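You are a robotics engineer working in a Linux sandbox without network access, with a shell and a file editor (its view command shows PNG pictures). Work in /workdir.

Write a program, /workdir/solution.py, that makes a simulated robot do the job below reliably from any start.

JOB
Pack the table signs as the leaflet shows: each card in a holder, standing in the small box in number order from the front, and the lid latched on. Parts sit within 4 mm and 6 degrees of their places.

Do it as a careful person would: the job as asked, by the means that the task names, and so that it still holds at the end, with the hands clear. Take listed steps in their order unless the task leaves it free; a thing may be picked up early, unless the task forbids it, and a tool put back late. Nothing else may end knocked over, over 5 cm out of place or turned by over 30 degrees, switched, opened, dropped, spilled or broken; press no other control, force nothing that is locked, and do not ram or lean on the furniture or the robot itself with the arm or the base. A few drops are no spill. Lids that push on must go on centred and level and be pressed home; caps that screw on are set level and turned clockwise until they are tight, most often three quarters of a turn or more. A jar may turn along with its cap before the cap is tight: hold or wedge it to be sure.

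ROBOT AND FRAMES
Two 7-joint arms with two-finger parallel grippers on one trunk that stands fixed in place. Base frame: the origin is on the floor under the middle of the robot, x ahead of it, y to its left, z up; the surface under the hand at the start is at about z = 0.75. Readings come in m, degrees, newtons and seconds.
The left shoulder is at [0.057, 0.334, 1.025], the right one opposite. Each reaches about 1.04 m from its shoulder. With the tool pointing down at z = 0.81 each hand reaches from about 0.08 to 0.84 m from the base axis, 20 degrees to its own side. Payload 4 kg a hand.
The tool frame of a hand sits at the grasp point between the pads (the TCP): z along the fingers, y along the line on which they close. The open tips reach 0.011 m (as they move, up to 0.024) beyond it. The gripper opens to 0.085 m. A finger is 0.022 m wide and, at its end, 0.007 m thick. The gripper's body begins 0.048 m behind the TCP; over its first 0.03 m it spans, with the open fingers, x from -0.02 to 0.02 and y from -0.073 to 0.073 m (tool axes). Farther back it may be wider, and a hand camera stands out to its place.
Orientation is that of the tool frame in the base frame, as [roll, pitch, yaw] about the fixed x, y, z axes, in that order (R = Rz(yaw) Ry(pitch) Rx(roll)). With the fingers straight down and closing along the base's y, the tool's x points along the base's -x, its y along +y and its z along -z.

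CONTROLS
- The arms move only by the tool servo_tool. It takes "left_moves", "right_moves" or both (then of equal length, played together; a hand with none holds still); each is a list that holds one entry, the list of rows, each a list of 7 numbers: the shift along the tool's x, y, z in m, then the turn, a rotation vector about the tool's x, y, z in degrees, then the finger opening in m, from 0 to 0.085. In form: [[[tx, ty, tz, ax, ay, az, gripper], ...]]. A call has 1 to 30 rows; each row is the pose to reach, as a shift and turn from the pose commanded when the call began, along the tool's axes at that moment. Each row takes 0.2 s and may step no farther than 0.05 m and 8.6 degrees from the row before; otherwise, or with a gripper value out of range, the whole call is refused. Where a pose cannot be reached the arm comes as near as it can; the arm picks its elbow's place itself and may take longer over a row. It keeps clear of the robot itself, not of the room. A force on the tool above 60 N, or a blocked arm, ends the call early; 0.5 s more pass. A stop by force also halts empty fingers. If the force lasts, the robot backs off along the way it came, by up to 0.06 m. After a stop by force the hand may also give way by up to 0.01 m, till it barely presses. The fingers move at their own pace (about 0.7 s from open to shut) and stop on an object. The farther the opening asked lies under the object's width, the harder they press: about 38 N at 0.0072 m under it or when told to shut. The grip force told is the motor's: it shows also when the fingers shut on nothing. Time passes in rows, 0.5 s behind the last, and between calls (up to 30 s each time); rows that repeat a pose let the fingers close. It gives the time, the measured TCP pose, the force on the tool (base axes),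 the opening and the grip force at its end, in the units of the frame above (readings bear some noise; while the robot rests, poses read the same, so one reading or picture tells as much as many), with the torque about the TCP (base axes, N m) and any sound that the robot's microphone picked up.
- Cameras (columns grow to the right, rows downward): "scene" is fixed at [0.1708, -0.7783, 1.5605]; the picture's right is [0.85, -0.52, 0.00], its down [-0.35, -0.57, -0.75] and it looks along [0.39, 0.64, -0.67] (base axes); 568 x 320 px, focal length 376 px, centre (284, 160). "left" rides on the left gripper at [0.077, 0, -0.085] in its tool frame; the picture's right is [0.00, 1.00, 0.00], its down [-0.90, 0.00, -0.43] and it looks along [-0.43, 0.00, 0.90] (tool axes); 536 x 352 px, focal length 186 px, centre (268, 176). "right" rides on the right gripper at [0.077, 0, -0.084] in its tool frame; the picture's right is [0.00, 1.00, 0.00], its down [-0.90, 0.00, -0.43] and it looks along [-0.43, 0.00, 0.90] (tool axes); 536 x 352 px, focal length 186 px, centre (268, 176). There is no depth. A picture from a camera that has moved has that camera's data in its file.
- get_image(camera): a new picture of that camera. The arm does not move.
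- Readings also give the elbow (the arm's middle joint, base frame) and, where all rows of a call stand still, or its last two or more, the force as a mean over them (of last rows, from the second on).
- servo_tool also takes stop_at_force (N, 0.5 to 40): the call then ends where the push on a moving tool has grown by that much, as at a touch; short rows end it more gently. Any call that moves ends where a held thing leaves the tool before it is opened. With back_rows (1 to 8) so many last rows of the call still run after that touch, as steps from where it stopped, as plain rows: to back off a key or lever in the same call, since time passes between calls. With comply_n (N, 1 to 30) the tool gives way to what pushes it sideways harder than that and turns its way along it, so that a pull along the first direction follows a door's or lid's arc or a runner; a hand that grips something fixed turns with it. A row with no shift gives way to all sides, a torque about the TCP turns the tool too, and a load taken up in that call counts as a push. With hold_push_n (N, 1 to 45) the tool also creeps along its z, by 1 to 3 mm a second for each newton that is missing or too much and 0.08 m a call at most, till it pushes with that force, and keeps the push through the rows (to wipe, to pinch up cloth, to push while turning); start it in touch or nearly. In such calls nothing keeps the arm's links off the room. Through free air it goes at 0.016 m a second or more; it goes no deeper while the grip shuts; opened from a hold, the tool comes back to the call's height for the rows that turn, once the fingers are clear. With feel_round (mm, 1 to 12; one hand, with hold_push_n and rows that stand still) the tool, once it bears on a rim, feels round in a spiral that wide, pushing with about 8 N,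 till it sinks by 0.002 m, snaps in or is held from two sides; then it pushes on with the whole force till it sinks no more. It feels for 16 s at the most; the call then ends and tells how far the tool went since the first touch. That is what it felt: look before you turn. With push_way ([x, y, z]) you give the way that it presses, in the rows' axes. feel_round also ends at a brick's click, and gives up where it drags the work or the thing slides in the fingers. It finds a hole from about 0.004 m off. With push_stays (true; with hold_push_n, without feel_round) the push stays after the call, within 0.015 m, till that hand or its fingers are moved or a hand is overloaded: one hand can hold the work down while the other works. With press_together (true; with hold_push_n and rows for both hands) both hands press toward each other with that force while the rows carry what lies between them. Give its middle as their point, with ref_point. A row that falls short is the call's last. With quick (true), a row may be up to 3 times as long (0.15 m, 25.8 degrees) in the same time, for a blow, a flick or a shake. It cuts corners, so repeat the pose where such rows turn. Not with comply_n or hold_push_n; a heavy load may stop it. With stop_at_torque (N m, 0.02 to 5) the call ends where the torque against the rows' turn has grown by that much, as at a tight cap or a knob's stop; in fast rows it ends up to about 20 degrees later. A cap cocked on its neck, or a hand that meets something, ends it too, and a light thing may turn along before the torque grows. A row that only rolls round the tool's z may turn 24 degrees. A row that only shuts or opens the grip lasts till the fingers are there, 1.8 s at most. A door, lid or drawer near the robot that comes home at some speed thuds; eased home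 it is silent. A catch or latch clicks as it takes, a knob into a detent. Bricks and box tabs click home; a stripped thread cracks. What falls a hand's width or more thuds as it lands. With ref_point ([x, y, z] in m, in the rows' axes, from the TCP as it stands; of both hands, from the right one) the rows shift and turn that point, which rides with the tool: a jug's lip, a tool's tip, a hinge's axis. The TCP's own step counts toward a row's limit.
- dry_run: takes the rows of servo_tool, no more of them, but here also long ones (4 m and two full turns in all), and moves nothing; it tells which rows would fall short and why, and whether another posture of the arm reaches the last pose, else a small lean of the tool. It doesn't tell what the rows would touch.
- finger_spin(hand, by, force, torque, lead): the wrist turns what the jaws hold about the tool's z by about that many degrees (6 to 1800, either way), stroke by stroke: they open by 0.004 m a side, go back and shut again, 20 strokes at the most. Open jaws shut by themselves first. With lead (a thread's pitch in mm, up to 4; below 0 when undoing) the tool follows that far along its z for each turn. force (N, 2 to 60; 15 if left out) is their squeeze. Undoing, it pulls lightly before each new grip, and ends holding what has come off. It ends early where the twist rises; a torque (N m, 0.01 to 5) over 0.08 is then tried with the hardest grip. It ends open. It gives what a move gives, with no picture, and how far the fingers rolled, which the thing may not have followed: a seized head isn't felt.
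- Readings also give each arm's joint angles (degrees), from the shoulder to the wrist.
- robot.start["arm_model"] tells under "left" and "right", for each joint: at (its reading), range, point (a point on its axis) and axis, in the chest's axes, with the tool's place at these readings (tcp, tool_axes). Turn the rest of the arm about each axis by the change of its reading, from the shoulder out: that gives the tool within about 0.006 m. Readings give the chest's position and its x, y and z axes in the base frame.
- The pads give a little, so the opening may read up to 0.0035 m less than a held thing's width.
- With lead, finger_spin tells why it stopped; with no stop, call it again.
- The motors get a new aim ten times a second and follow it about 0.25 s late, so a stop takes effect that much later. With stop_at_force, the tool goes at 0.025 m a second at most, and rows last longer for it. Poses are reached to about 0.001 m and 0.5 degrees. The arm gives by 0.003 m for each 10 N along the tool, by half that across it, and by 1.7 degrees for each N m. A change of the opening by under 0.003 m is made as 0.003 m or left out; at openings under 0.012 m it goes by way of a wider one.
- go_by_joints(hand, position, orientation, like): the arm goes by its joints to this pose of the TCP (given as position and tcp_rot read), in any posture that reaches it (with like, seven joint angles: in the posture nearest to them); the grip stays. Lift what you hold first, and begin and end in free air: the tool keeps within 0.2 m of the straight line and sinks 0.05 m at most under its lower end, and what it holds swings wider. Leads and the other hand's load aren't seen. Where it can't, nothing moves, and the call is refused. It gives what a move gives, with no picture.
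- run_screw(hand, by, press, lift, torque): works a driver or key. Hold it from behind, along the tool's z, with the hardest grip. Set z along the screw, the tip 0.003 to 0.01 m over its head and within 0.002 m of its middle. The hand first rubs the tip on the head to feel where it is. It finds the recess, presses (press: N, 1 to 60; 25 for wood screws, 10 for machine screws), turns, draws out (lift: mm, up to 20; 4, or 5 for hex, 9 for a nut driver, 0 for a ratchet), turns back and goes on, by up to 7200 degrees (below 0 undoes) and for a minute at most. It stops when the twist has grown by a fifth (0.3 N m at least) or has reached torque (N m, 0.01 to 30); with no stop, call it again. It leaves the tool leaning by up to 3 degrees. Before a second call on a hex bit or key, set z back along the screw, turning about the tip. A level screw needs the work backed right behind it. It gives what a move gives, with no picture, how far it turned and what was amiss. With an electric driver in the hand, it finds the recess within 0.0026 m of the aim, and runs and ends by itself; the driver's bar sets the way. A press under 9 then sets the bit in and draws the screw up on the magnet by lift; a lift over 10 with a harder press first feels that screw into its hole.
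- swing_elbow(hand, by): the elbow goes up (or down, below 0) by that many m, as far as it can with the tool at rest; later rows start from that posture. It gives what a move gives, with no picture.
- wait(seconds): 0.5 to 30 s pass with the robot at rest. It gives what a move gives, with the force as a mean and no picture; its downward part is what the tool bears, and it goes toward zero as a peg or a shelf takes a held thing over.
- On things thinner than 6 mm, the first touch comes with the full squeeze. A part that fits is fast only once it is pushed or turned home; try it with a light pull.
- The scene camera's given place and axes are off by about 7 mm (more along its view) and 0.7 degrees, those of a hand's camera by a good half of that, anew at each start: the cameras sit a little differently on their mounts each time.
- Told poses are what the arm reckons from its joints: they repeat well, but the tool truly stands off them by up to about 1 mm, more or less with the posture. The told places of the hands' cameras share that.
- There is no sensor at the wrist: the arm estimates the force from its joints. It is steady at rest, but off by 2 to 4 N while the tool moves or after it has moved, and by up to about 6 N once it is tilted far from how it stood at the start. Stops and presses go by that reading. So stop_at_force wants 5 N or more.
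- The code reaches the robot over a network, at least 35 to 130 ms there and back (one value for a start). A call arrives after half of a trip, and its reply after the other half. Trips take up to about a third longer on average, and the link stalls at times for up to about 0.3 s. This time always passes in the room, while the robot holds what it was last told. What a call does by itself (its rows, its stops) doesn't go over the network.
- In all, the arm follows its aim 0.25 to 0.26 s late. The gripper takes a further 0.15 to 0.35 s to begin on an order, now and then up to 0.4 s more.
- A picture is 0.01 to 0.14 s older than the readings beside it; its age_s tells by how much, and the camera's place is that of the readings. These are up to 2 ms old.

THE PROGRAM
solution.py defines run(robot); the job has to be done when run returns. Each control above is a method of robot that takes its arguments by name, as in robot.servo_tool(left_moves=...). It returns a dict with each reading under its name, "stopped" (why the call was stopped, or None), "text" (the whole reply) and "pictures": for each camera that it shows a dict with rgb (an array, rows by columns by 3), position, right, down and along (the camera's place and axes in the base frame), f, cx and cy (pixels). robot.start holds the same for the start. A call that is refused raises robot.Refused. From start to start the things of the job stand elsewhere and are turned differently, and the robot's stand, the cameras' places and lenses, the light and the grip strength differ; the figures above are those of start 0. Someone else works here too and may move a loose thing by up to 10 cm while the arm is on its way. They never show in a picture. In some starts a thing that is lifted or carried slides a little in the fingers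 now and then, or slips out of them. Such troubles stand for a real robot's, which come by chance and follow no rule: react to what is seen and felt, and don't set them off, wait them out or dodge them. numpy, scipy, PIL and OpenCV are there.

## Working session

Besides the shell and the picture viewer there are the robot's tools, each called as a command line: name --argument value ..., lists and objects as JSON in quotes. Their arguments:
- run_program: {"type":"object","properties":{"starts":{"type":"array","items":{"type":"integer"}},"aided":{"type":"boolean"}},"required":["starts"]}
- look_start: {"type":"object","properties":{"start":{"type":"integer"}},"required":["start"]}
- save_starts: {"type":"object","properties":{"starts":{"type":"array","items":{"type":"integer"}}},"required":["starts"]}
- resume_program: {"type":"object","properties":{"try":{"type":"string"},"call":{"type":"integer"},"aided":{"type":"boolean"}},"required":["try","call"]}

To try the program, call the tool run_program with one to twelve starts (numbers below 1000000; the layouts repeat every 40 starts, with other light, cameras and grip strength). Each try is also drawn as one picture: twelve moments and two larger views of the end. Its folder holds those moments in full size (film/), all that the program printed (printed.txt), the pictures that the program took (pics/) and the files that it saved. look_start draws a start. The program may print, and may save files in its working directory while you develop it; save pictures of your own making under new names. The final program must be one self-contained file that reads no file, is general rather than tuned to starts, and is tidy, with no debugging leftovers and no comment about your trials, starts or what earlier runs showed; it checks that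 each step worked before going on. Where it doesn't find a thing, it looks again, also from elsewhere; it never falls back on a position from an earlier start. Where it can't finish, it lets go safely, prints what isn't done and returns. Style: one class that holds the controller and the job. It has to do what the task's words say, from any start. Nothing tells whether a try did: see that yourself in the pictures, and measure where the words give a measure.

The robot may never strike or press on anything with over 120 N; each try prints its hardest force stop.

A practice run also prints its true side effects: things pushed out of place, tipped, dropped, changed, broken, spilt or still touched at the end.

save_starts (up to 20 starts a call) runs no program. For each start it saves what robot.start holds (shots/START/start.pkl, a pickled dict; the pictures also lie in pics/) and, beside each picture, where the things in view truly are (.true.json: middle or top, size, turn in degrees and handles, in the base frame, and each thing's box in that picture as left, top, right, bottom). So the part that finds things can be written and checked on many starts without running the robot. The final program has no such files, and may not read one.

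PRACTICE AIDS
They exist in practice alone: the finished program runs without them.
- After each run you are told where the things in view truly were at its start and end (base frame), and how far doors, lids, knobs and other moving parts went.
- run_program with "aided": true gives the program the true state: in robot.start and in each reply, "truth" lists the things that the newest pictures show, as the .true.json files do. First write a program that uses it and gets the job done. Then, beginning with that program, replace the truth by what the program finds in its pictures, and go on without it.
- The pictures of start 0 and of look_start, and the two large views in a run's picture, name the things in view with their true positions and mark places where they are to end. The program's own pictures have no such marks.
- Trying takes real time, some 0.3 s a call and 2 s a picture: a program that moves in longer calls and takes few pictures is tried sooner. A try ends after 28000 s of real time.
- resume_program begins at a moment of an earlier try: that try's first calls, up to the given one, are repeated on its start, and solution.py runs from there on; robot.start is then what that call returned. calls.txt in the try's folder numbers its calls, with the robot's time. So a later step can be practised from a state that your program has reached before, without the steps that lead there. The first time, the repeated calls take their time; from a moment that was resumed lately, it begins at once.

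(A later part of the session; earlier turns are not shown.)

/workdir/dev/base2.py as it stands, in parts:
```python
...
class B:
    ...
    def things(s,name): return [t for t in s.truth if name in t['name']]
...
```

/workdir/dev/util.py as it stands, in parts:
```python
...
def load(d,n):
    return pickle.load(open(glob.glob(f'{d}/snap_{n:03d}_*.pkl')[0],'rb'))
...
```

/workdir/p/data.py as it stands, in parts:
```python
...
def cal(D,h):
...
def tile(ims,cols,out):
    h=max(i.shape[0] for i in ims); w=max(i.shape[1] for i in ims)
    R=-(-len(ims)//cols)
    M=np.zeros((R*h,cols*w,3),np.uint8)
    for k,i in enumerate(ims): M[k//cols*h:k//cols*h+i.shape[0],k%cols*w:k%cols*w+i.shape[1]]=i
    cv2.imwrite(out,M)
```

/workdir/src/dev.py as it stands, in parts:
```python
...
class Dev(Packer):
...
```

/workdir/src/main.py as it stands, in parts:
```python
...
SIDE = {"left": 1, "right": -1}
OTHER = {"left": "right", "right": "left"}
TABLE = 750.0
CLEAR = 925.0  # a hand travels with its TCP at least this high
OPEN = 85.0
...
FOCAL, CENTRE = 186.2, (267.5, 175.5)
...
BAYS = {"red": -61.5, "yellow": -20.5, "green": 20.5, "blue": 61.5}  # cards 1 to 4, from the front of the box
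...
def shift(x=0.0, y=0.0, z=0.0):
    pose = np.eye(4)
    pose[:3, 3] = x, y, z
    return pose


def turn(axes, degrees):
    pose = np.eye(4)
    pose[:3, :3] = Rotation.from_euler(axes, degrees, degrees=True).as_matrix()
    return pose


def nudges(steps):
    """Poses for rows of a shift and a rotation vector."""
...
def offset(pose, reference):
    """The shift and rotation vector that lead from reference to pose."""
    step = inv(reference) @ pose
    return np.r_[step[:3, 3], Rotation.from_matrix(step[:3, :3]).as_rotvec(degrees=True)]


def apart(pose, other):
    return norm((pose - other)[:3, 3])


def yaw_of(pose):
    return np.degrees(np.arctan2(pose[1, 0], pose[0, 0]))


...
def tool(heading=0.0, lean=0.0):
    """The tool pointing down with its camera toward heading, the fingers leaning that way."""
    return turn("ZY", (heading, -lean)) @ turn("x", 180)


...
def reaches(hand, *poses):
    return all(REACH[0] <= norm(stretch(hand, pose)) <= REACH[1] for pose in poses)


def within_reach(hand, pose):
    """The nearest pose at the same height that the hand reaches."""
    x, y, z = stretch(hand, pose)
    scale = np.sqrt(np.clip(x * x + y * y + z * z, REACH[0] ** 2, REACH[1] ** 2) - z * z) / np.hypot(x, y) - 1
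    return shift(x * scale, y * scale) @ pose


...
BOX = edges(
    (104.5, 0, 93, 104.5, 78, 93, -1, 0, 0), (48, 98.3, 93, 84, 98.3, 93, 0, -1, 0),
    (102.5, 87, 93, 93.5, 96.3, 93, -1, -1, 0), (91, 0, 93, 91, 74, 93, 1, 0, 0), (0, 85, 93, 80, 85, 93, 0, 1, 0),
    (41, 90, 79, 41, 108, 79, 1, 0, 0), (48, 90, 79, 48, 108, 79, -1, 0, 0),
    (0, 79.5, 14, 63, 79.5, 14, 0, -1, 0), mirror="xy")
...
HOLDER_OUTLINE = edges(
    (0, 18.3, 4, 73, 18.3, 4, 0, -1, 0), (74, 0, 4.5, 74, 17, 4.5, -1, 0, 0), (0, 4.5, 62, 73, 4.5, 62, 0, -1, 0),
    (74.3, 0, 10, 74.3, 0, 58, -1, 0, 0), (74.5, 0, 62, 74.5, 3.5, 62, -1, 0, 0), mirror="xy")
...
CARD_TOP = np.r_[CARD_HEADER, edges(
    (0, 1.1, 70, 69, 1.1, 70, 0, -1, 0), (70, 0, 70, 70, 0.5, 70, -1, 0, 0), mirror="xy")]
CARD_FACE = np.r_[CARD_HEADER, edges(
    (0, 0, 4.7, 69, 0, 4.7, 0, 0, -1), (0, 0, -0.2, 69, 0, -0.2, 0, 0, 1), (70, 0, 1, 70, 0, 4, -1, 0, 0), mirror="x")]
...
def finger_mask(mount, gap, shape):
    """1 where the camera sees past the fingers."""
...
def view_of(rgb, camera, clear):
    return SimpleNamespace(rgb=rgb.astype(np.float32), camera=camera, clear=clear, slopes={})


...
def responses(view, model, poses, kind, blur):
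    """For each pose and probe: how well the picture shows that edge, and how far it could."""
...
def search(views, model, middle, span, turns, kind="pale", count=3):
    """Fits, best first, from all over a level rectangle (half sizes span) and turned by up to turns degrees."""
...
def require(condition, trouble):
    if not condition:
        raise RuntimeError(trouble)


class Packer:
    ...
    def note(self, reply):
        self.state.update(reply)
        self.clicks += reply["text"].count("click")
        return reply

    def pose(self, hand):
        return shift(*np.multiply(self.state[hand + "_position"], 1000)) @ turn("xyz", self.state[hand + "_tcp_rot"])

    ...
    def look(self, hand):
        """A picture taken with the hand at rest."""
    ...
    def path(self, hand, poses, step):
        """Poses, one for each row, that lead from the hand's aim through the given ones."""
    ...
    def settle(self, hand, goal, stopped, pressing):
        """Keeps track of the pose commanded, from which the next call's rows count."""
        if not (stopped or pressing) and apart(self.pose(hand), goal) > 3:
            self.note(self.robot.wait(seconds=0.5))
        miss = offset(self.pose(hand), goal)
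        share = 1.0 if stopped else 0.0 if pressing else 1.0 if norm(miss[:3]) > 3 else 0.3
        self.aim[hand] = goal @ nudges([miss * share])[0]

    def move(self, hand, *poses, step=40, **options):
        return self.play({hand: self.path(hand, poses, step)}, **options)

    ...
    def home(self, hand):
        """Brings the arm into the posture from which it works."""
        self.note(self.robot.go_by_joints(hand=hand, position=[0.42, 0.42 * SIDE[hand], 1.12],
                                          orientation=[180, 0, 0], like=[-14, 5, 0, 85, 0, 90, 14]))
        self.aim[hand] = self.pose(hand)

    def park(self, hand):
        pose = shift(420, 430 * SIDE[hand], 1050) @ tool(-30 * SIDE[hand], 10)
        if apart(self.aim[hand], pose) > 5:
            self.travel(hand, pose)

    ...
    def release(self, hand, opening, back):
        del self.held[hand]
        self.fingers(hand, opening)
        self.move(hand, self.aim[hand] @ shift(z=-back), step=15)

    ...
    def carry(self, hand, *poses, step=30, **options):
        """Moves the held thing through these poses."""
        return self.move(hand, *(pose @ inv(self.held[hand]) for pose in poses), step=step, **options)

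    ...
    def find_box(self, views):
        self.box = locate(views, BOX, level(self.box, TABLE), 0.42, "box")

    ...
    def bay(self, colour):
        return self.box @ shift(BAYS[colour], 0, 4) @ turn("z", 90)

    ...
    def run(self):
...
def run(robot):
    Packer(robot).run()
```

```bash
cd /workdir; cat runs/034_start0/log.txt | cut -c1-150
```

```text
SURVEY call 2 t 14.8 picture 1
  4 bay_filled    BOX       pale   q 0.74 step [ 0.2 -0.1 -1.1  0.   0.   0.1] err [-0.2 -0.2 -1.1] yaw 0.3 tilt 0
  4 bay_filled    HOLDER    pale   q 0.11 step [ 4.   3.6  0.   0.   0.  -0.3] err [-212.5  -11.3    2.9] yaw 5.0 tilt 0
  5 take_holder   HOLDER    pale   q 0.88 step [0. 0. 0. 0. 0. 0.] err [0.3 0.3 0. ] yaw 0.2 tilt 0
  6 take_holder   HOLDER    pale   q 0.85 step [ 0.1 -0.   0.   0.   0.   0. ] err [0.4 0.3 0. ] yaw 0.2 tilt 0
  7 fill_bay      BOX       pale   q 0.74 step [-0.5 -0.1 -1.6  0.   0.  -0.1] err [-0.5 -0.1 -1.6] yaw 0.1 tilt 0
  8 fill_bay      BOX       pale   q 0.76 step [ 0.2  0.  -0.9  0.   0.   0.1] err [-0.6 -0.4 -0.9] yaw 0.1 tilt 0
    call 26 t 51.2 set_down [] stopped in row 7 (right hand): the force on the tool changed by as muc
    set down [ 0.1 -1.2  0.8  0.2 -0.  -0.1]
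 10 bay_filled    BOX       pale   q 0.74 step [ 0.2  0.1 -1.2  0.   0.   0. ] err [-0.1  0.1 -2.2] yaw 0.3 tilt 0
 10 bay_filled    HOLDER    pale   q 0.51 step [-0.2 -0.5  0.   0.   0.  -0.3] err [ 0.3  0.1 -1.2] yaw 0.0 tilt 0
 12 bay_filled    BOX       pale   q 0.74 step [ 0.3  0.  -1.2  0.   0.   0.1] err [-0.2 -0.2 -2.2] yaw 0.3 tilt 0
 12 bay_filled    HOLDER    pale   q 0.19 step [ 4.  -1.6  0.   0.   0.   1.3] err [  7.  122.   -1.2] yaw 1.5 tilt 0
 13 take_holder   HOLDER    pale   q 0.79 step [ 0. -0.  0.  0.  0. -0.] err [-0.9  0.4  0. ] yaw -0.3 tilt 0
 14 take_holder   HOLDER    pale   q 0.84 step [0.1 0.2 0.  0.  0.  0.2] err [-0.8  0.6  0. ] yaw -0.1 tilt 0
 15 fill_bay      BOX       pale   q 0.68 step [ 0.4 -0.4 -0.8  0.   0.   0.2] err [-0.2 -0.5 -1.8] yaw 0.5 tilt 0
 16 fill_bay      BOX       pale   q 0.68 step [-1.1  0.4 -1.5  0.   0.   0.3] err [-0.2 -0.1 -2.5] yaw 0.5 tilt 0
    call 51 t 79.5 set_down [] stopped in row 6 (right hand): the force on the tool changed by as muc
    set down [ 0.9  0.   1.8  0.1 -0.1 -0.2]
 18 bay_filled    BOX       pale   q 0.74 step [ 0.2  0.3 -1.3  0.   0.  -0. ] err [-0.2 -0.2 -1.3] yaw 0.3 tilt 0
 18 bay_filled    HOLDER    pale   q 0.38 step [-4.   0.4  0.   0.   0.  -0.2] err [-4.6  0.1 -1.3] yaw 0.1 tilt 0
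 20 bay_filled    BOX       pale   q 0.74 step [ 0.2  0.2 -1.2  0.   0.   0. ] err [-0.3 -0.1 -1.2] yaw 0.3 tilt 0
 20 bay_filled    HOLDER    pale   q 0.14 step [ 4.  -3.8  0.   0.   0.   0.8] err [  2.9 -45.1  -1.2] yaw 1.1 tilt 0
 21 take_holder   HOLDER    pale   q 0.85 step [-0.  0.  0.  0.  0.  0.] err [-0.4  0.1  0. ] yaw -0.0 tilt 0
 22 take_holder   HOLDER    pale   q 0.87 step [ 0.1 -0.1  0.   0.   0.  -0.1] err [-0.3  0.   0. ] yaw -0.1 tilt 0
 23 fill_bay      BOX       pale   q 0.71 step [ 0.1  0.2 -1.   0.   0.  -0.1] err [-0.3 -0.3 -1. ] yaw 0.2 tilt 0
 24 fill_bay      BOX       pale   q 0.75 step [-1.6  0.2 -1.8  0.   0.   0.1] err [-0.3 -0.  -1.8] yaw 0.3 tilt 0
    call 76 t 107.7 set_down [] stopped in row 6 (right hand): the force on the tool changed by as muc
    set down [ 0.7 -0.4  1.9  0.   0.  -0. ]
 26 bay_filled    BOX       pale   q 0.71 step [ 0.2  0.3 -1.4  0.   0.   0.1] err [-0.2 -0.1 -1.4] yaw 0.3 tilt 0
 26 bay_filled    HOLDER    pale   q 0.39 step [ 0.6  0.2  0.   0.   0.  -0.2] err [-0.4 -0.1 -1.4] yaw 0.2 tilt 0
 28 bay_filled    BOX       pale   q 0.73 step [ 0.2  0.3 -1.3  0.   0.   0. ] err [-0.2  0.1 -1.3] yaw 0.2 tilt 0
 28 bay_filled    HOLDER    pale   q 0.04 step [ 4.  -2.9  0.   0.   0.   0.3] err [ 4.7 38.9 -1.3] yaw 0.5 tilt 0
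 29 take_holder   HOLDER    pale   q 0.79 step [ 0.  0.  0.  0.  0. -0.] err [-0.2  1.   0. ] yaw 0.3 tilt 0
 30 take_holder   HOLDER    pale   q 0.80 step [0.2 0.  0.  0.  0.  0.3] err [-0.  1.  0.] yaw 0.6 tilt 0
 31 fill_bay      BOX       pale   q 0.78 step [ 0.   0.3 -1.5  0.   0.  -0.1] err [-0.4  0.3 -1.5] yaw 0.0 tilt 0
 32 fill_bay      BOX       pale   q 0.74 step [-1.7  0.2 -1.5  0.   0.  -0.2] err [-0.7 -0.2 -1.5] yaw -0.0 tilt 0
    call 102 t 137.4 set_down [] stopped in row 7 (right hand): the force on the tool changed by as muc
    set down [ 0.3 -1.1  2.3 -0.2 -0.  -0.1]
 34 bay_filled    BOX       pale   q 0.71 step [ 0.2  0.2 -1.1  0.   0.   0. ] err [-0.3 -0.1 -1.1] yaw 0.2 tilt 0
 34 bay_filled    HOLDER    pale   q 0.39 step [ 0.2 -0.7  0.   0.   0.  -0.4] err [-0.1  0.1 -1.1] yaw -0.1 tilt 0
 36 card_seated   BOX       pale   q 0.70 step [ 0.2  0.2 -1.   0.   0.  -0. ] err [-0.2  0.1 -1. ] yaw 0.2 tilt 0
 36 card_seated   CARD_TOP  red    q 0.01 step [ 3.8  2.3 11.2 -0.   2.1  0.9] err [-412.8   82.7   -2.7] yaw 12.9 tilt 3
 37 take_card     CARD_TOP  red    q 0.62 step [ 0.  -4.9  0.4 -4.   0.   0. ] err [-0.1  0.6  0.4] yaw 0.5 tilt 3
 38 take_card     CARD_TOP  red    q 0.74 step [-0.2  0.1 -0.   0.   0.   0. ] err [-0.3  0.7  0.4] yaw 0.5 tilt 3
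 39 measure_card  CARD_FACE red    q 0.86 step [ 0.1  1.2 -2.   0.   0.  -0. ] err [ 0.1  1.5 -1.1] yaw -0.2 tilt 0
 40 insert_card   BOX       pale   q 0.75 step [-0.2  0.1  0.8  0.   0.   0.1] err [0.6 1.1 0.8] yaw 0.1 tilt 0
 41 insert_card   BOX       pale   q 0.70 step [ 0.2 -0.1 -0.5  0.   0.  -0. ] err [ 0.9  0.9 -0.5] yaw 0.2 tilt 0
 43 card_seated   BOX       pale   q 0.75 step [-0.  -0.   0.1  0.   0.  -0. ] err [1.  1.  0.1] yaw 0.1 tilt 0
 43 card_seated   CARD_TOP  red    q 0.74 step [ 3.  -1.3 -0.5 -0.  -0.1  0.4] err [ 0.6 -1.5 -0.4] yaw 0.4 tilt 0
 45 card_seated   BOX       pale   q 0.74 step [-0.   0.1  0.1  0.   0.   0. ] err [0.9 1.3 0.1] yaw 0.2 tilt 0
 45 card_seated   CARD_TOP  yellow q 0.01 step [ -0.3  -4.  -18.1  -0.   -1.2  -0.9] err [-355.9    9.7   -8.5] yaw 11.1 tilt 3
 46 take_card     CARD_TOP  yellow q 0.46 step [-0.1 -4.6  0.6 -4.  -0.   0.1] err [-0.2  0.8  0.6] yaw 1.4 tilt 3
 47 take_card     CARD_TOP  yellow q 0.58 step [ 0.2 -0.6  0.   0.   0.  -1.2] err [-0.1  0.2  0.6] yaw 0.2 tilt 3
 48 measure_card  CARD_FACE yellow q 0.79 step [-0.2 -0.5 -1.8 -0.  -0.1  0. ] err [-0.1  0.9 -1.1] yaw 0.0 tilt 0
 49 insert_card   BOX       pale   q 0.72 step [-0.1 -0.   0.2  0.   0.   0. ] err [1.3 1.4 0.2] yaw 0.1 tilt 0
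 50 insert_card   BOX       pale   q 0.77 step [-0.  -0.1 -0.2  0.   0.   0. ] err [ 1.1  1.1 -0.2] yaw 0.1 tilt 0
 52 card_seated   BOX       pale   q 0.75 step [-0.  -0.1  0.2  0.   0.  -0. ] err [1.1 1.1 0.2] yaw 0.2 tilt 0
 52 card_seated   CARD_TOP  yellow q 0.65 step [ 1.1  0.4 -4.6 -0.  -1.1 -0.1] err [ 1.2 -1.  -4.3] yaw -0.1 tilt 0
 54 card_seated   BOX       pale   q 0.73 step [ 0. -0.  0.  0.  0. -0.] err [1.2 1.3 0. ] yaw 0.1 tilt 0
 54 card_seated   CARD_TOP  green  q 0.00 step [ 0.6  0.9  8.1 -0.  -0.3  0.1] err [-443.7   -5.8   12.4] yaw 9.9 tilt 6
 55 take_card     CARD_TOP  green  q 0.64 step [ 0.2 -4.7 -1.3 -4.   0.   0.1] err [-0.4  2.1 -1.2] yaw -0.3 tilt 6
 56 take_card     CARD_TOP  green  q 0.79 step [ 0.  -0.1 -0.   0.  -0.   0. ] err [-0.4  2.  -1.2] yaw -0.3 tilt 6
 57 measure_card  CARD_FACE green  q 0.85 step [-0.2  1.9 -1.2  0.  -0.   0. ] err [-0.4  2.2 -2.4] yaw -0.0 tilt 0
 58 insert_card   BOX       pale   q 0.75 step [ 0.  0. -0.  0.  0. -0.] err [ 1.   1.3 -0. ] yaw 0.3 tilt 0
 59 insert_card   BOX       pale   q 0.78 step [-0. -0. -0.  0.  0. -0.] err [ 1.   0.7 -0. ] yaw 0.3 tilt 0
 61 card_seated   BOX       pale   q 0.73 step [-0.  -0.  -0.1  0.   0.  -0. ] err [ 1.   0.9 -0.1] yaw 0.2 tilt 0
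 61 card_seated   CARD_TOP  green  q 0.69 step [ 0.5  0.  -2.  -0.  -0.9  0.4] err [ 1.8 -1.2 -2.1] yaw 0.3 tilt 0
 63 card_seated   BOX       pale   q 0.74 step [-0.   0.   0.1  0.   0.   0. ] err [1.2 1.2 0.1] yaw 0.1 tilt 0
 63 card_seated   CARD_TOP  blue   q 0.06 step [-5.1 -1.9 -8.8  0.   1.4 -0.5] err [-385.2  -63.8  -15.9] yaw 9.4 tilt 6
 64 take_card     CARD_TOP  blue   q 0.64 step [-0.  -4.8  0.3 -4.  -0.   0. ] err [-0.9 -4.9 -0.2] yaw 0.0 tilt 6
 65 take_card     CARD_TOP  blue   q 0.74 step [ 0.5  0.1  0.  -0.  -0.  -0.1] err [-0.4 -4.8 -0.2] yaw -0.1 tilt 6
 66 measure_card  CARD_FACE blue   q 0.88 step [ 0.3  1.  -2.  -0.   0.   0. ] err [-0.1  2.3 -2.3] yaw -0.1 tilt 0
 67 insert_card   BOX       pale   q 0.69 step [-0.1 -0.1 -0.6  0.   0.   0. ] err [ 1.1  1.  -0.6] yaw 0.3 tilt 0
 68 insert_card   BOX       pale   q 0.64 step [ 0.7  0.1 -2.4  0.   0.  -0.7] err [ 1.5  0.8 -2.4] yaw 0.0 tilt 0
    call 211 t 289.1 insert_card [] stopped in row 13 (left hand): the force on the tool changed by as muc
SURVEY call 212 t 290.9 picture 69
 71 measure_card  CARD_FACE blue   q 0.85 step [-2.8  1.1 -6.3  0.   2.5 -0. ] err [-0.2  1.6 -2.5] yaw -0.1 tilt 2
 72 insert_card   BOX       pale   q 0.68 step [-0.2  0.1 -0.8  0.   0.   0.1] err [ 1.3  1.7 -0.8] yaw 0.4 tilt 0
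 73 insert_card   BOX       pale   q 0.65 step [ 0.   0.1 -1.3  0.   0.  -0.3] err [ 1.4  1.1 -1.3] yaw 0.3 tilt 0
 75 card_seated   BOX       pale   q 0.73 step [-0.  0. -0.  0.  0. -0.] err [ 1.   1.5 -0. ] yaw 0.2 tilt 0
 75 card_seated   CARD_TOP  blue   q 0.71 step [-0.2  0.6 -0.7 -0.  -0.7 -0.1] err [ 1.1 -0.3 -0.7] yaw -0.1 tilt 0
 77 latch_raised  BOX       pale   q 0.72 step [-0.  -0.1  0.2  0.   0.   0. ] err [1.1 1.5 0.2] yaw 0.2 tilt 0
 78 see_latch     BOX       pale   q 0.57 step [0. 0. 0. 0. 0. 0.] err [1.7 2.4 0.2] yaw 0.3 tilt 0
 78 latch left 160 true [157.8]
 80 latch_raised  BOX       pale   q 0.75 step [-0.1 -0.   0.3  0.   0.   0.1] err [1.3 1.  0.3] yaw 0.3 tilt 0
 81 see_latch     BOX       pale   q 0.59 step [-0.  0.  0.  0.  0. -0.] err [1.5 2.1 0.3] yaw 0.1 tilt 0
 81 latch left 70 true [67.6]
 83 latch_raised  BOX       pale   q 0.70 step [ 0.2 -0.  -1.4  0.   0.  -0. ] err [ 0.4  0.  -1.4] yaw 0.2 tilt 0
 84 see_latch     BOX       pale   q 0.64 step [-0. -0.  0.  0.  0.  0.] err [-0.2 -0.3 -1.4] yaw 0.2 tilt 0
 84 latch right 158 true [157.7]
 86 latch_raised  BOX       pale   q 0.71 step [ 0.3 -0.2 -1.2  0.   0.   0. ] err [ 0.2  0.3 -1.2] yaw 0.3 tilt 0
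 87 see_latch     BOX       pale   q 0.64 step [ 0. -0.  0.  0.  0.  0.] err [ 0.   0.9 -1.2] yaw 0.3 tilt 0
 87 latch right 68 true [67.5]
 89 lid_seated    BOX       pale   q 0.70 step [ 0.2 -0.1 -1.1  0.   0.   0.1] err [ 0.1  0.2 -1.1] yaw 0.3 tilt 0
 89 lid_seated    LID       pale   q 0.31 step [-0.6  4.5 -7.5 -4.1  1.6 -0.6] err [288.2 -27.4  78.7] yaw 43.7 tilt 0
 90 take_lid      LID       pale   q 0.82 step [-0.2  0.  -1.7  0.   0.   0.1] err [-0.7  0.6 -1.7] yaw 0.2 tilt 0
 91 put_lid_on    BOX       pale   q 0.62 step [ 0.2  0.1 -1.1  0.   0.   0. ] err [ 0.4 -0.2 -1.1] yaw 0.4 tilt 0
 91 put_lid_on    LID       pale   q 0.61 step [ 0.4  0.3  1.1 -0.   1.1 -0.3] err [ 0.8  0.2 -1.1] yaw 0.0 tilt 0
 92 put_lid_on    BOX       pale   q 0.51 step [ 0.   0.2 -1.4  0.   0.   0.2] err [ 0.6  0.1 -1.4] yaw 0.4 tilt 0
 92 put_lid_on    LID       pale   q 0.63 step [ 0.  -0.3  0.2  0.   0.4 -0. ] err [ 0.7  0.1 -0.8] yaw 0.6 tilt 1
    call 279 t 406.4 set_down [] stopped in row 8 (right hand): the force on the tool changed by as muc
    set down [ 0.4 -0.1  2.1 -0.1  0.2  0.1]
 94 lid_seated    BOX       pale   q 0.55 step [ 0.6 -1.  -2.   0.   0.   0.1] err [ 0.7  0.1 -2. ] yaw 0.3 tilt 0
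 94 lid_seated    LID       pale   q 0.63 step [-0.8 -0.1  2.1  0.2  0.6  0.1] err [-0.4  0.2  0.1] yaw 0.4 tilt 0
 96 lid_seated    BOX       pale   q 0.55 step [ 0.6  0.4 -1.9  0.   0.   0.1] err [ 0.7 -0.1 -1.9] yaw 0.5 tilt 0
 96 lid_seated    LID       pale   q 0.65 step [-0.4 -0.1  2.   0.3  0.8 -0.2] err [-0.2  0.2  0.1] yaw 0.3 tilt 0
 97 see_latch     BOX       pale   q 0.45 step [ 0.1  0.1  0.   0.   0.  -0.1] err [-0.1  1.4 -1.9] yaw 0.2 tilt 0
 97 latch right 66 true [67.5]
 98 see_latch     BOX       pale   q 0.48 step [-0.  0.  0.  0.  0.  0.] err [ 1.   1.1 -1.9] yaw 0.2 tilt 0
 98 latch left 72 true [67.7]
    call 301 t 432.8 shut_latches ['heard: click'] 
    call 305 t 436.6 shut_latches ['heard: click'] 
100 lid_seated    BOX       pale   q 0.53 step [ 0.3  0.8 -2.   0.   0.  -0. ] err [ 0.1 -0.9 -2. ] yaw 0.3 tilt 0
100 lid_seated    LID       pale   q 0.64 step [-0.4  0.2  3.2  0.4  1.4 -0.1] err [ 0.1 -0.1  1.2] yaw 0.1 tilt 0
SURVEY call 311 t 446.6 picture 101
104 lid_seated    BOX       pale   q 0.54 step [ 0.2 -1.  -1.9  0.   0.   0.4] err [ 0.  -0.9 -1.9] yaw 0.1 tilt 0
104 lid_seated    LID       pale   q 0.63 step [-0.5 -0.   1.8  0.   0.4  0.1] err [-0.3 -0.1 -0.1] yaw 0.2 tilt 0
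105 see_latch     BOX       pale   q 0.46 step [0.  0.1 0.  0.  0.  0. ] err [-1.  -1.6 -1.9] yaw 0.2 tilt 0
105 latch right -2 true [-0.0]
106 see_latch     BOX       pale   q 0.44 step [-0.1  0.1  0.   0.   0.   0.1] err [ 1.3  0.4 -1.9] yaw -0.1 tilt 0
106 latch left -2 true [-0.0]
```

```bash
cd /workdir; cat runs/034_start40/log.txt | cut -c1-150 | grep -v "BOX  " | sed -n '1,200p' | grep -v "bay_filled"; head -5 runs/034_start40/calls.txt | cut -c1-300
```

```text
SURVEY call 2 t 15.0 picture 1
  5 take_holder   HOLDER    pale   q 0.87 step [-0. -0.  0.  0.  0.  0.] err [-0.6 -0.7  0. ] yaw 0.0 tilt 0
  6 take_holder   HOLDER    pale   q 0.80 step [-0.4  0.3  0.   0.   0.   0.1] err [-1.  -0.3  0. ] yaw 0.1 tilt 0
    call 25 t 47.6 fill_bay [] stopped in row 1 (right hand): the held thing left the tool; the comma
SURVEY call 25 t 47.6 picture 9
 15 take_holder   HOLDER    pale   q 0.83 step [ 0. -0.  0.  0.  0. -0.] err [-1.5  0.1  0. ] yaw -0.3 tilt 0
 16 take_holder   HOLDER    pale   q 0.76 step [ 0.  -0.1  0.   0.   0.   0.2] err [-1.4  0.   0. ] yaw -0.1 tilt 0
    call 52 t 88.2 set_down [] stopped in row 6 (right hand): the force on the tool changed by as muc
    set down [-0.2 -0.4  1.4 -0.2 -0.1 -0.1]
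 23 take_holder   HOLDER    pale   q 0.19 step [-0.   0.3  0.   0.   0.  -0.2] err [ 21.  146.1   0. ] yaw -32.1 tilt 0
SURVEY call 64 t 99.3 picture 24
 28 take_holder   HOLDER    pale   q 0.79 step [-0.  -0.   0.   0.   0.   0.1] err [-1.8 -0.8  0. ] yaw -0.1 tilt 0
 29 take_holder   HOLDER    pale   q 0.79 step [0.  0.2 0.  0.  0.  0.1] err [-1.7 -0.6  0. ] yaw -0.0 tilt 0
    call 88 t 136.9 set_down [] stopped in row 6 (right hand): the force on the tool changed by as muc
    set down [-0.  -0.4  0.2 -0.  -0.1  0.1]
 36 take_holder   HOLDER    pale   q 0.86 step [-0.1  0.   0.   0.   0.  -0. ] err [-1.5  0.5  0. ] yaw 0.3 tilt 0
 37 take_holder   HOLDER    pale   q 0.79 step [ 0.1 -0.2  0.   0.   0.   0.1] err [-1.4  0.3  0. ] yaw 0.4 tilt 0
    call 114 t 166.8 set_down [] stopped in row 6 (right hand): the force on the tool changed by as muc
    set down [-0.   0.1  3.3 -0.  -0.1  0.1]
 43 card_seated   CARD_TOP  red    q 0.01 step [-2.3 -2.  12.  -0.   0.  -0. ] err [-418.6   71.1   13. ] yaw 12.0 tilt 3
 44 take_card     CARD_TOP  red    q 0.61 step [ 0.2 -4.7 -0.6 -4.  -0.  -0.1] err [ 0.  -0.7 -0.7] yaw 0.4 tilt 3
 45 take_card     CARD_TOP  red    q 0.72 step [-0.6 -0.2  0.   0.   0.  -0.2] err [-0.6 -0.9 -0.7] yaw 0.3 tilt 3
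 46 measure_card  CARD_FACE red    q 0.88 step [-1.9  0.3 -6.1  0.   1.9 -0. ] err [-0.1 -0.1 -1.3] yaw 0.3 tilt 2
 50 card_seated   CARD_TOP  red    q 0.73 step [ 2.1 -0.1 -1.4  0.  -1.  -0.3] err [ 0.1 -0.2 -1.6] yaw -0.4 tilt 0
 52 card_seated   CARD_TOP  yellow q 0.00 step [ 1.2 -1.7  0.9 -0.   3.3  0.5] err [-351.7   20.2  -17.7] yaw 11.6 tilt 3
 53 take_card     CARD_TOP  yellow q 0.49 step [ 0.5 -5.   0.9 -4.  -0.  -0.3] err [ 0.2 -1.2  0.7] yaw -0.3 tilt 3
 54 take_card     CARD_TOP  yellow q 0.58 step [-0.4 -0.   0.   0.   0.  -0.5] err [-0.1 -1.3  0.7] yaw -0.9 tilt 3
 55 measure_card  CARD_FACE yellow q 0.81 step [-0.  -0.8 -1.5  0.  -0.1 -0. ] err [ 0.5 -1.4 -0.7] yaw -0.2 tilt 0
 59 card_seated   CARD_TOP  yellow q 0.66 step [ 0.4  0.7 -3.5 -0.  -0.1 -0.1] err [ 0.4 -0.2 -3.8] yaw 0.0 tilt 0
 61 card_seated   CARD_TOP  green  q 0.01 step [ 1.9 -1.2  2.8  0.   3.8  0.4] err [-438.2   -0.9  -24.5] yaw 11.4 tilt 3
 62 take_card     CARD_TOP  green  q 0.65 step [-0.  -4.7  0.2 -4.  -0.  -0.1] err [-0.8 -0.5  0.1] yaw -0.5 tilt 3
 63 take_card     CARD_TOP  green  q 0.78 step [ 0.3 -0.2  0.   0.   0.   0.1] err [-0.5 -0.7  0.1] yaw -0.4 tilt 3
 64 measure_card  CARD_FACE green  q 0.90 step [ 0.7  0.1 -1.2 -0.  -0.1  0. ] err [ 0.2 -0.3 -1.5] yaw 0.2 tilt 0
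 68 card_seated   CARD_TOP  green  q 0.69 step [ 1.  -0.3 -1.8  0.  -0.5 -0. ] err [-0.2 -0.5 -2.1] yaw -0.0 tilt 0
 70 card_seated   CARD_TOP  blue   q 0.05 step [ 2.9 -1.1 -3.  -0.  -7.4  1.1] err [-380.4  -52.4   47.5] yaw 12.0 tilt 3
 71 take_card     CARD_TOP  blue   q 0.20 step [-0.  -4.   0.7 -3.5  0.  -0. ] err [-93.4 143.3   9.4] yaw 4.6 tilt 3
SURVEY call 208 t 295.1 picture 72
 75 card_seated   CARD_TOP  blue   q 0.04 step [-2.6 -0.5 -0.3  0.   5.4 -0.5] err [-379.1  -61.4  -35.5] yaw 10.5 tilt 3
 76 take_card     CARD_TOP  blue   q 0.70 step [-0.2 -4.9  1.  -4.  -0.  -0. ] err [-0.3 -4.7  0.6] yaw -0.6 tilt 3
 77 take_card     CARD_TOP  blue   q 0.75 step [ 0.4  0.3  0.   0.  -0.   0.1] err [ 0.1 -4.4  0.6] yaw -0.6 tilt 3
    call 226 t 324.7 take_card [] stopped in row 5 (left hand): the held thing left the tool; the comman
SURVEY call 226 t 324.7 picture 78
 81 card_seated   CARD_TOP  blue   q 0.04 step [-2.4 -0.5 -1.1  0.   5.  -0.7] err [-374.8  -63.4  -33.5] yaw 10.5 tilt 4
 82 take_card     CARD_TOP  blue   q 0.68 step [-0.2 -4.7  1.1 -4.   0.  -0. ] err [-0.1 -0.5  1. ] yaw -0.5 tilt 4
 83 take_card     CARD_TOP  blue   q 0.79 step [-0.1  0.3  0.  -0.   0.  -0.2] err [-0.2 -0.1  1. ] yaw -0.7 tilt 4
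 84 measure_card  CARD_FACE blue   q 0.89 step [-1.9  0.4 -8.1 -0.   1.8  0. ] err [-1.  -0.7 -1.8] yaw 0.1 tilt 2
SURVEY call 256 t 371.1 picture 87
    call 258 t 375.6 survey ['heard: thud'] stopped in row 9 (left hand): the held thing left the tool; the comman
SURVEY call 258 t 375.6 picture 87
 90 card_seated   CARD_TOP  blue   q 0.04 step [-0.2 -1.  -3.5 -0.   2.   0.1] err [-241.6  -47.1   29.5] yaw 31.1 tilt 90
 91 take_card     CARD_TOP  blue   q 0.41 step [ 0.1 -4.9 -0.9 -4.  -0.   0.1] err [ -9.7 -38.7  36.4] yaw 0.5 tilt 90
SURVEY call 270 t 395.6 picture 92
 95 card_seated   CARD_TOP  blue   q 0.04 step [-1.1 -0.6 -2.7 -0.   1.8 -0.3] err [-242.1  -48.4   31.6] yaw 30.7 tilt 90
 96 take_card     CARD_TOP  blue   q 0.43 step [-0.1  4.7  1.4  4.  -0.   0. ] err [ -8.1 -24.4  43.2] yaw 0.3 tilt 90
SURVEY call 282 t 417.1 picture 97
100 card_seated   CARD_TOP  blue   q 0.04 step [-1.1 -1.4 -5.8 -0.   5.5 -0.2] err [-241.1  -48.6   13. ] yaw 30.8 tilt 90
101 take_card     CARD_TOP  blue   q 0.44 step [ 0.5  4.5 -2.   4.   0.   0.2] err [-16.  -23.2  39.6] yaw 0.4 tilt 90
102 take_card     CARD_TOP  blue   q 0.49 step [-0.2 -6.   0.  -0.   0.  -0.5] err [-16.  -29.3  39.6] yaw -0.0 tilt 90
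SURVEY call 297 t 439.1 picture 103
106 card_seated   CARD_TOP  blue   q 0.04 step [-2.7 -1.4 -4.3 -0.   2.3 -0.4] err [-243.2  -49.9   27.6] yaw 30.5 tilt 90
1 8.0 s go_by_joints
2 15.0 s go_by_joints
3 17.2 s servo_tool
4 19.4 s servo_tool
5 19.5 s get_image
```

```bash
cd /workdir/p; cat > h.py <<'E'
import sys,glob,pickle,os
sys.path.insert(0,'/workdir/src')
import data
from data import plane,grid,tile,as_frame,true,true_box
from main import *
import main
np.set_printoptions(precision=1,suppress=True,linewidth=170)
def files(tag,runs): return sorted(glob.glob(f'/workdir/runs/{runs}*/v_*_{tag}.pkl'))
def V(f):
    if not f.endswith('pkl'):
        r,n=f.split(':'); f=glob.glob(f'/workdir/runs/{r}/v_{int(n):03d}_*.pkl')[0]
    d=pickle.load(open(f,'rb')); rgb=cv2.imread(f[:-3]+'png')[...,::-1].copy()
    if 'mount' not in d: d['mount']=data.cal(os.path.dirname(f),d['hand'])
    h=d['hand']; v=view_of(rgb,d['poses'][h]@d['mount'],finger_mask(d['mount'],d['gaps'][h],rgb.shape[:2]))
    d['rgb']=rgb; d['cam']=v.camera; d['name']='/'.join(f.split('/')[-2:])[:-4]; v.d=d; return v
def pairs(tag,runs):
    fs=files(tag,runs); out=[]; k=0
    while k<len(fs)-1:
        a,b=fs[k],fs[k+1]
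        if os.path.dirname(a)==os.path.dirname(b) and int(os.path.basename(b)[2:5])==int(os.path.basename(a)[2:5])+1: out.append((a,b)); k+=2
        else: k+=1
    return out
def truths(vs,name):
    out=[]
    for v in vs:
        for t in v.d['truth']:
            if name in t['name'] and t not in out: out.append(t)
    return out
def draw(view,model,pose,im=None,s=2,kind='pale'):
    if im is None: im=cv2.resize(view.d['rgb'][...,::-1],None,fx=s,fy=s,interpolation=cv2.INTER_CUBIC)
    r,w=responses(view,model,pose[None],kind,0.8)
    q=((model[:,0]@pose.T)[:,:3]-view.camera[:3,3])@view.camera[:3,:3]; uv=CENTRE+FOCAL*q[:,:2]/q[:,2:]
    for (u,v),a,b in zip(uv,r[0],w[0]):
        if b>0.3: cv2.circle(im,(int(((u+.5)*s-.5)*8),int(((v+.5)*s-.5)*8)),8,(0,255,0) if a>0.4 else (0,255,255) if a>0 else (0,0,255),-1,shift=3)
    return im
E
cat > t24.py <<'E'
from h import *
ims=[]
for n in (9,):
    vs=[V(f'034_start40:{n}'),V(f'034_start40:{n+1}')]
    F=search(vs,HOLDER_OUTLINE,shift(700,50,TABLE),(350,400),90,count=12)
    for p,q in F: print(p[:2,3],round(yaw_of(p)),round(q,2))
    print([(t['centre'],t['yaw'],t['tilt']) for t in truths(vs,'holder')])
    for v in vs:
        im=None
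        for p,q in F[:5]: im=draw(v,HOLDER_OUTLINE,p,im,s=1.7)
        ims.append(im)
vs=[V('034_start40:24'),V('034_start40:25')]
F=search(vs,CARD_TOP,shift(620,260,756),(270,220),50,'blue')
for p,q in F: print(p[:2,3],round(yaw_of(p)),round(q,2))
for v in vs:
    im=None
    for p,q in F[:2]: im=draw(v,CARD_TOP,p,im,s=1.7,kind='blue')
    ims.append(im)
tile(ims,2,'../v/m.png')
E
python t24.py
```

```text
[700.3 136.3] -62 0.74
[410.5 136.7] -92 0.65
[578.8 130.9] 87 0.57
[603.4 -84.6] -89 0.44
[580.9 151.2] 87 0.4
[578.3 113.7] -93 0.38
[712.  145.3] -49 0.35
[682.5 169.3] -62 0.33
[584.7 209.1] 86 0.29
[629.8 -84.4] -90 0.28
[608.4 -63. ] -4 0.26
[ 613.9 -114.2] -57 0.24
[([0.411, 0.137, 0.781], -90.0, 0), ([0.603, -0.084, 0.785], -88.0, 0), ([0.58, 0.132, 0.781], -93.0, 0), ([0.701, 0.138, 0.781], -62.0, 0)]
[450.7 435.9] -5 0.3
[470.8 401.6] -1 0.22
[443.7 401.9] -1 0.21
```

View /workdir/v/m.png

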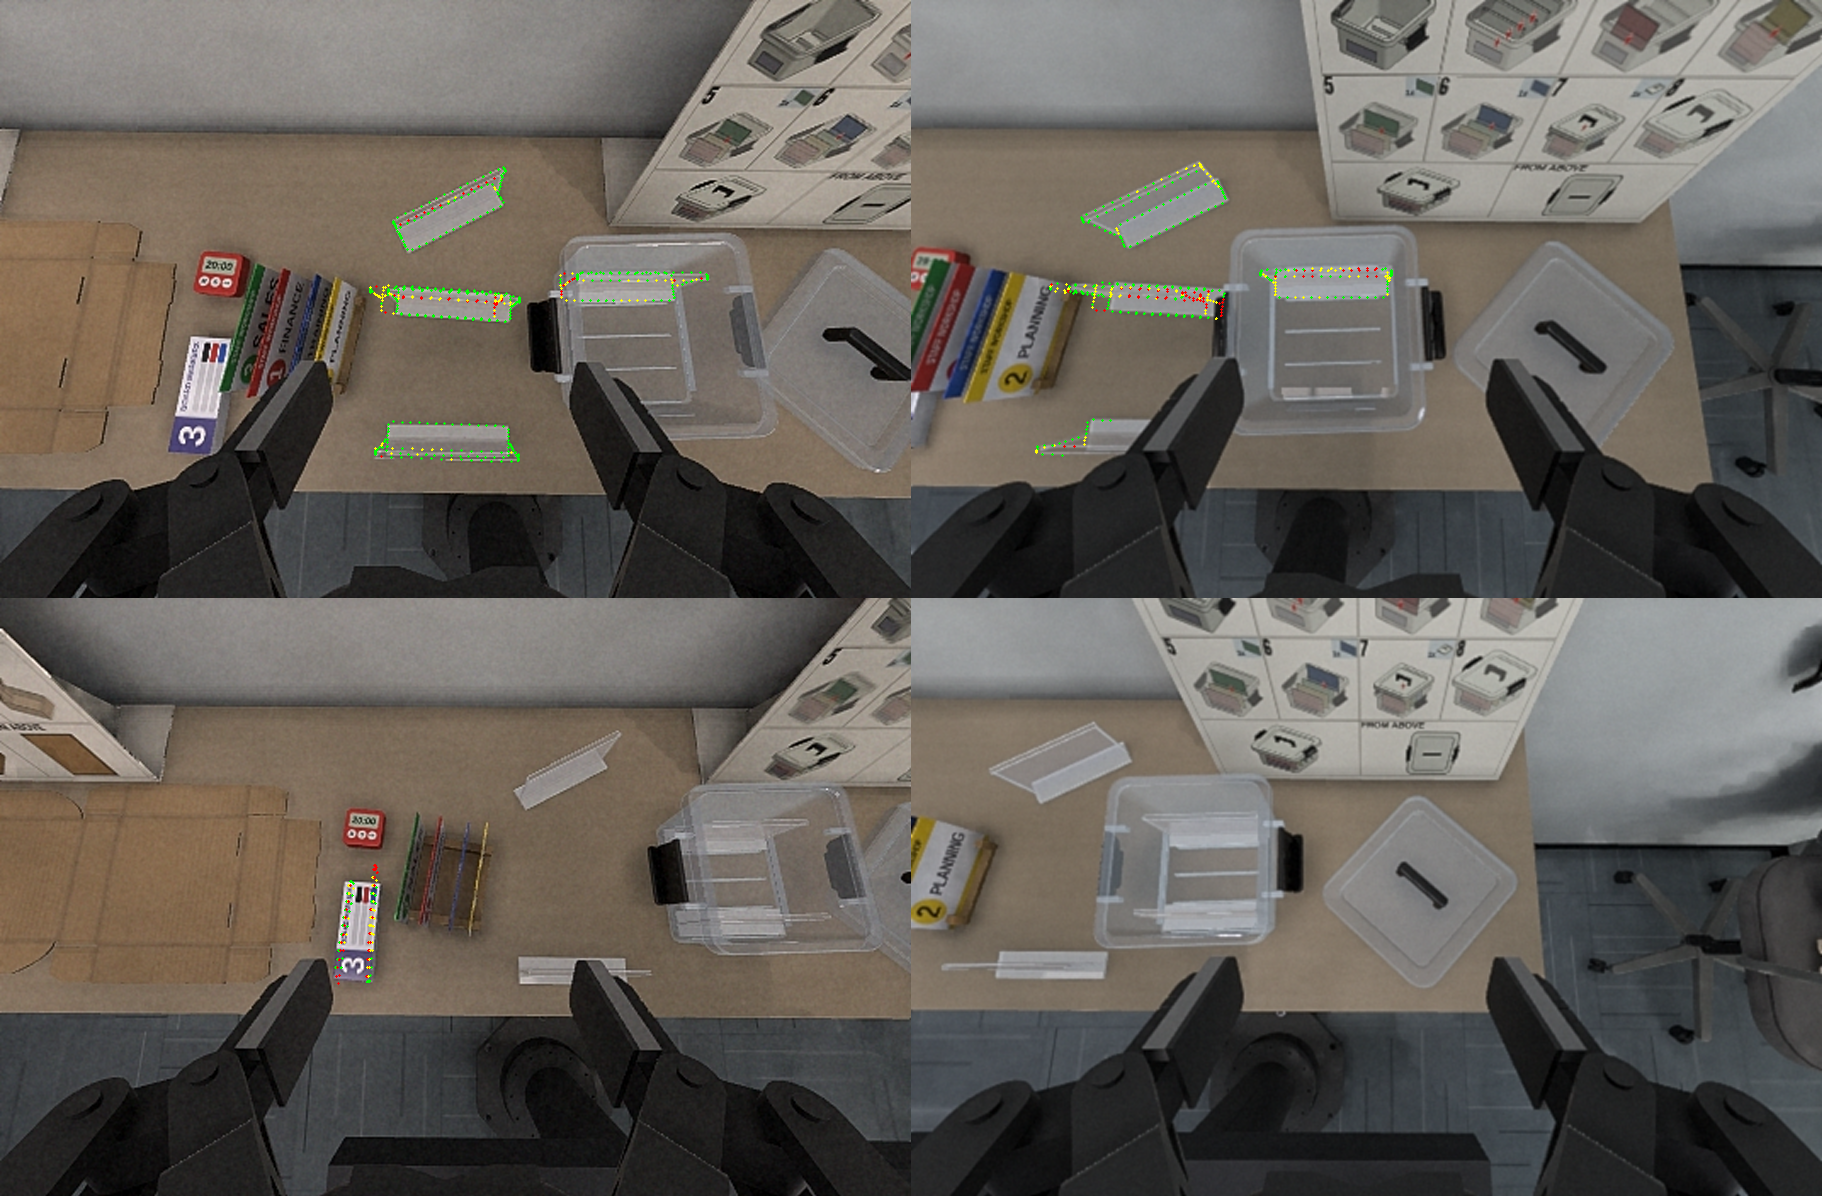

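```bash
cd /workdir; cat > ed.py <<'E'
import sys
class Ed:
    def __init__(s,f): s.f=f; s.t=open(f).read()
    def r(s,a,b):
        assert s.t.count(a)==1,(s.t.count(a),a); s.t=s.t.replace(a,b)
    def fn(s,name,new):
        import re
        m=re.search(r'^( *)(@staticmethod\n *)?def '+name+r'\(',s.t,re.M); assert m,name
        ind=len(m.group(1)); lines=s.t[m.start():].split('\n'); k=2 if m.group(2) else 1
        while k<len(lines) and (not lines[k].strip() or len(lines[k])-len(lines[k].lstrip())>ind): k+=1
        while not lines[k-1].strip(): k-=1
        old='\n'.join(lines[:k]); new=new.strip('\n')
        s.t=s.t[:m.start()]+new+s.t[m.start()+len(old):] if new else s.t[:m.start()]+s.t[m.start()+len(old):].lstrip('\n')
    def w(s): open(s.f,'w').write(s.t)
E
cat > /tmp/e.py <<'E'
import sys; sys.path.insert(0,'/workdir')
from ed import Ed
e=Ed('/workdir/src/main.py')
e.r('VIEWPOINTS = ((440, 200, 1080), (500, 130, 1060), (420, 300, 1100))','''VIEWPOINTS = (((510, 310, 1070), (450, 140, 1070)), ((560, 250, 1050), (520, 120, 1040)),
              ((530, 380, 1050), (440, 180, 1030)))''')
e.r('LATCH_CORNERS =','''LYING = shift(35, 0, 1) @ turn("z", -90) @ turn("x", 90)  # a card in a level frame whose x runs from header to foot
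CARD_FLAT = CARD_FACE @ LYING.T.astype(np.float32)
LATCH_CORNERS =''')
e.r('''        self.overview = []
        self.box = None''','''        self.overview = []
        self.inspection = {}  # views into the box since the hands last moved
        self.box = None''')
e.r('''        self.cards = {}
''','''        self.cards = {}  # the cards that stand in the rack
''')
e.r('''            stopped = self.note(self.robot.servo_tool(**moves, **options))["stopped"]
''','''            self.inspection = {}
            stopped = self.note(self.robot.servo_tool(**moves, **options))["stopped"]
''')
e.r('''        self.aim[hand] = goal @ nudges([miss * share])[0]
''','''        self.aim[hand] = goal @ nudges([miss * share])[0]
        require(stopped or pressing or norm(miss[:3]) < 20, f"the {hand} arm fell short")
''')
e.fn('travel','''
    def rise(self, hand, height=CLEAR):
        if self.aim[hand][2, 3] < height - 25:
            self.move(hand, shift(z=height - self.aim[hand][2, 3]) @ self.aim[hand], step=30)

    def travel(self, hand, pose, opening=OPEN):
        """Goes up, across and down to pose, or as near to it as the hand reaches."""
        self.rise(hand)
        if hand not in self.held:
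            self.opening[hand] = opening
        self.move(hand, *(shift(z=max(0, CLEAR - end[2, 3])) @ end for end in (self.aim[hand], pose)), pose)
''')
e.fn('survey','''
    def survey(self):
        """Looks over the whole table with both hands, from other places each time, and finds the things."""
        hands = sorted(SIDE, key=lambda hand: SIDE[hand] * self.aim[hand][1, 3])
        views = []
        for (x, y, z), hand in product(next(self.viewpoints), hands):
            if abs(self.state[hand + "_joint angles"][0]) > 110:
                self.rise(hand, 1080)
                self.home(hand)
            self.travel(hand, shift(x, y * SIDE[hand], z) @ tool(0, 35))
            views.append(self.look(hand))
        self.box, quality = search(views, BOX, shift(620, -150, TABLE), (250, 280), 45)[0]
        require(quality > 0.3, "the box is not to be seen")
        self.holders = []
        if len(self.slots) < len(BAYS):
            for holder, quality in search(views, HOLDER_OUTLINE, shift(700, 50, TABLE), (350, 400), 90, count=12):
                free = apart(holder, self.box) > 115 and all(apart(holder, other) > 30 for other in self.holders)
                if free and quality > 0.42:
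                    self.holders.append(holder)
            del self.holders[len(BAYS) - len(self.slots) - len(self.held):]
        self.cards = {}
        for colour in BAYS:
            card, quality = search(views, CARD_TOP, shift(620, 260, TABLE + 6), (270, 220), 50, colour)[0]
            if quality > 0.27:
                self.cards[colour] = card
        self.overview = views
''')
e.fn('inspect','''
    def inspect(self, hand):
        """Two views into the box from above; measures the box anew."""
        if hand not in self.inspection:
            self.park(OTHER[hand])
            first, second = (self.box @ shift(x, y * SIDE[hand], 155) @ tool(-90 * SIDE[hand], 22)
                             for x, y in ((35, 15), (-35, 35)))
            self.travel(hand, first)
            views = [self.look(hand)]
            self.move(hand, second)
            views.append(self.look(hand))
            self.find_box(views)
            self.inspection[hand] = views
        return self.inspection[hand]
''')
e.r('''        self.move(hand, within_reach(hand, shift(z=CLEAR + 10 - self.aim[hand][2, 3]) @ self.aim[hand]), step=25)
''','''        self.rise(hand, CLEAR + 10)
''')
e.r('''            self.slots[colour] = inv(self.box) @ holder
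''','''            along = offset(holder, self.bay(colour))[0]
            self.slots[colour] = inv(self.box) @ holder @ shift(-along if abs(along) > 2.8 else 0)
''')
e.r('''        guess = self.cards[colour]
        grips''','''        flat, quality = search(self.overview, CARD_FLAT, shift(620, 100, TABLE), (330, 400), 180, colour)[0]
        require(quality < 0.45, f"the {colour} card lies flat")
        require(colour in self.cards, f"the {colour} card is not to be seen")
        guess = self.cards[colour]
        grips''')
e.r('colour + " card", colour, (3, 5, 3, 4, 0, 1.5))','colour + " card", colour, (3, 3, 0, 0, 0, 1.5))')
e.r('''        if not self.carry(hand, shift(z=10) @ mouth, shift(z=-35) @ mouth, step=4, stop_at_force=6):
            self.carry(hand, shift(z=50) @ mouth, step=15)
            raise RuntimeError(f"the {colour} card did not go into its holder")
        self.release(hand, 14, 50)
''','''        if self.carry(hand, shift(z=10) @ mouth, shift(z=-35) @ mouth, step=4, stop_at_force=6):
            self.release(hand, 14, 50)
        else:
            print(f"The {colour} card met the edge of its holder.")
            self.carry(hand, shift(z=50) @ mouth, step=15)
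''')
e.r('< (3, 3, 3, 2, 2, 2)).all()','< (3.5, 3.5, 6, 2.5, 2.5, 2)).all()')
e.w()
e=Ed('/workdir/src/dev.py')
e.r('''        heard = [''','''        print(self.calls, caller(), *[np.round(reply[h + "_joint angles"]).astype(int) for h in SIDE if h + "_joint angles" in reply], file=JOINTS)
        heard = [''')
e.r('''def caller(''','''JOINTS = open("joints.txt", "w", buffering=1)
def caller(''')
e.r('"settle", "both")','"settle", "both", "rise")')
e.r('''        super().settle(hand, goal, stopped, pressing)
        miss = offset(self.pose(hand), goal)
        if not''','''        try: super().settle(hand, goal, stopped, pressing)
        finally: self.missed(hand, goal, stopped, pressing)
    def missed(self, hand, goal, stopped, pressing):
        miss = offset(self.pose(hand), goal)
        if not''')
e.r('"settle", "both"','"settle", "missed", "both"')
e.r('''        super().survey()
''','''        super().survey()
    def take_card(self, colour):
        try: super().take_card(colour)
        except RuntimeError as e:
            if "lies flat" in str(e): print(e, "call", self.calls); raise KeyboardInterrupt
            raise
''')
e.r('''    d = Dev(robot); d.run(); print(''','''    d = Dev(robot)
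    try: d.run()
    except KeyboardInterrupt: pass
    print(''')
e.w()
E
python /tmp/e.py; cat > mk.sh <<'E'
cd /workdir; cat src/main.py src/dev.py $@ > solution.py; (cd /tmp; python -c "import sys; sys.path.insert(0,'/workdir'); import solution") && echo built; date
E
sh mk.sh
```

```text
built
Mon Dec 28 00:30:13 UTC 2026
```

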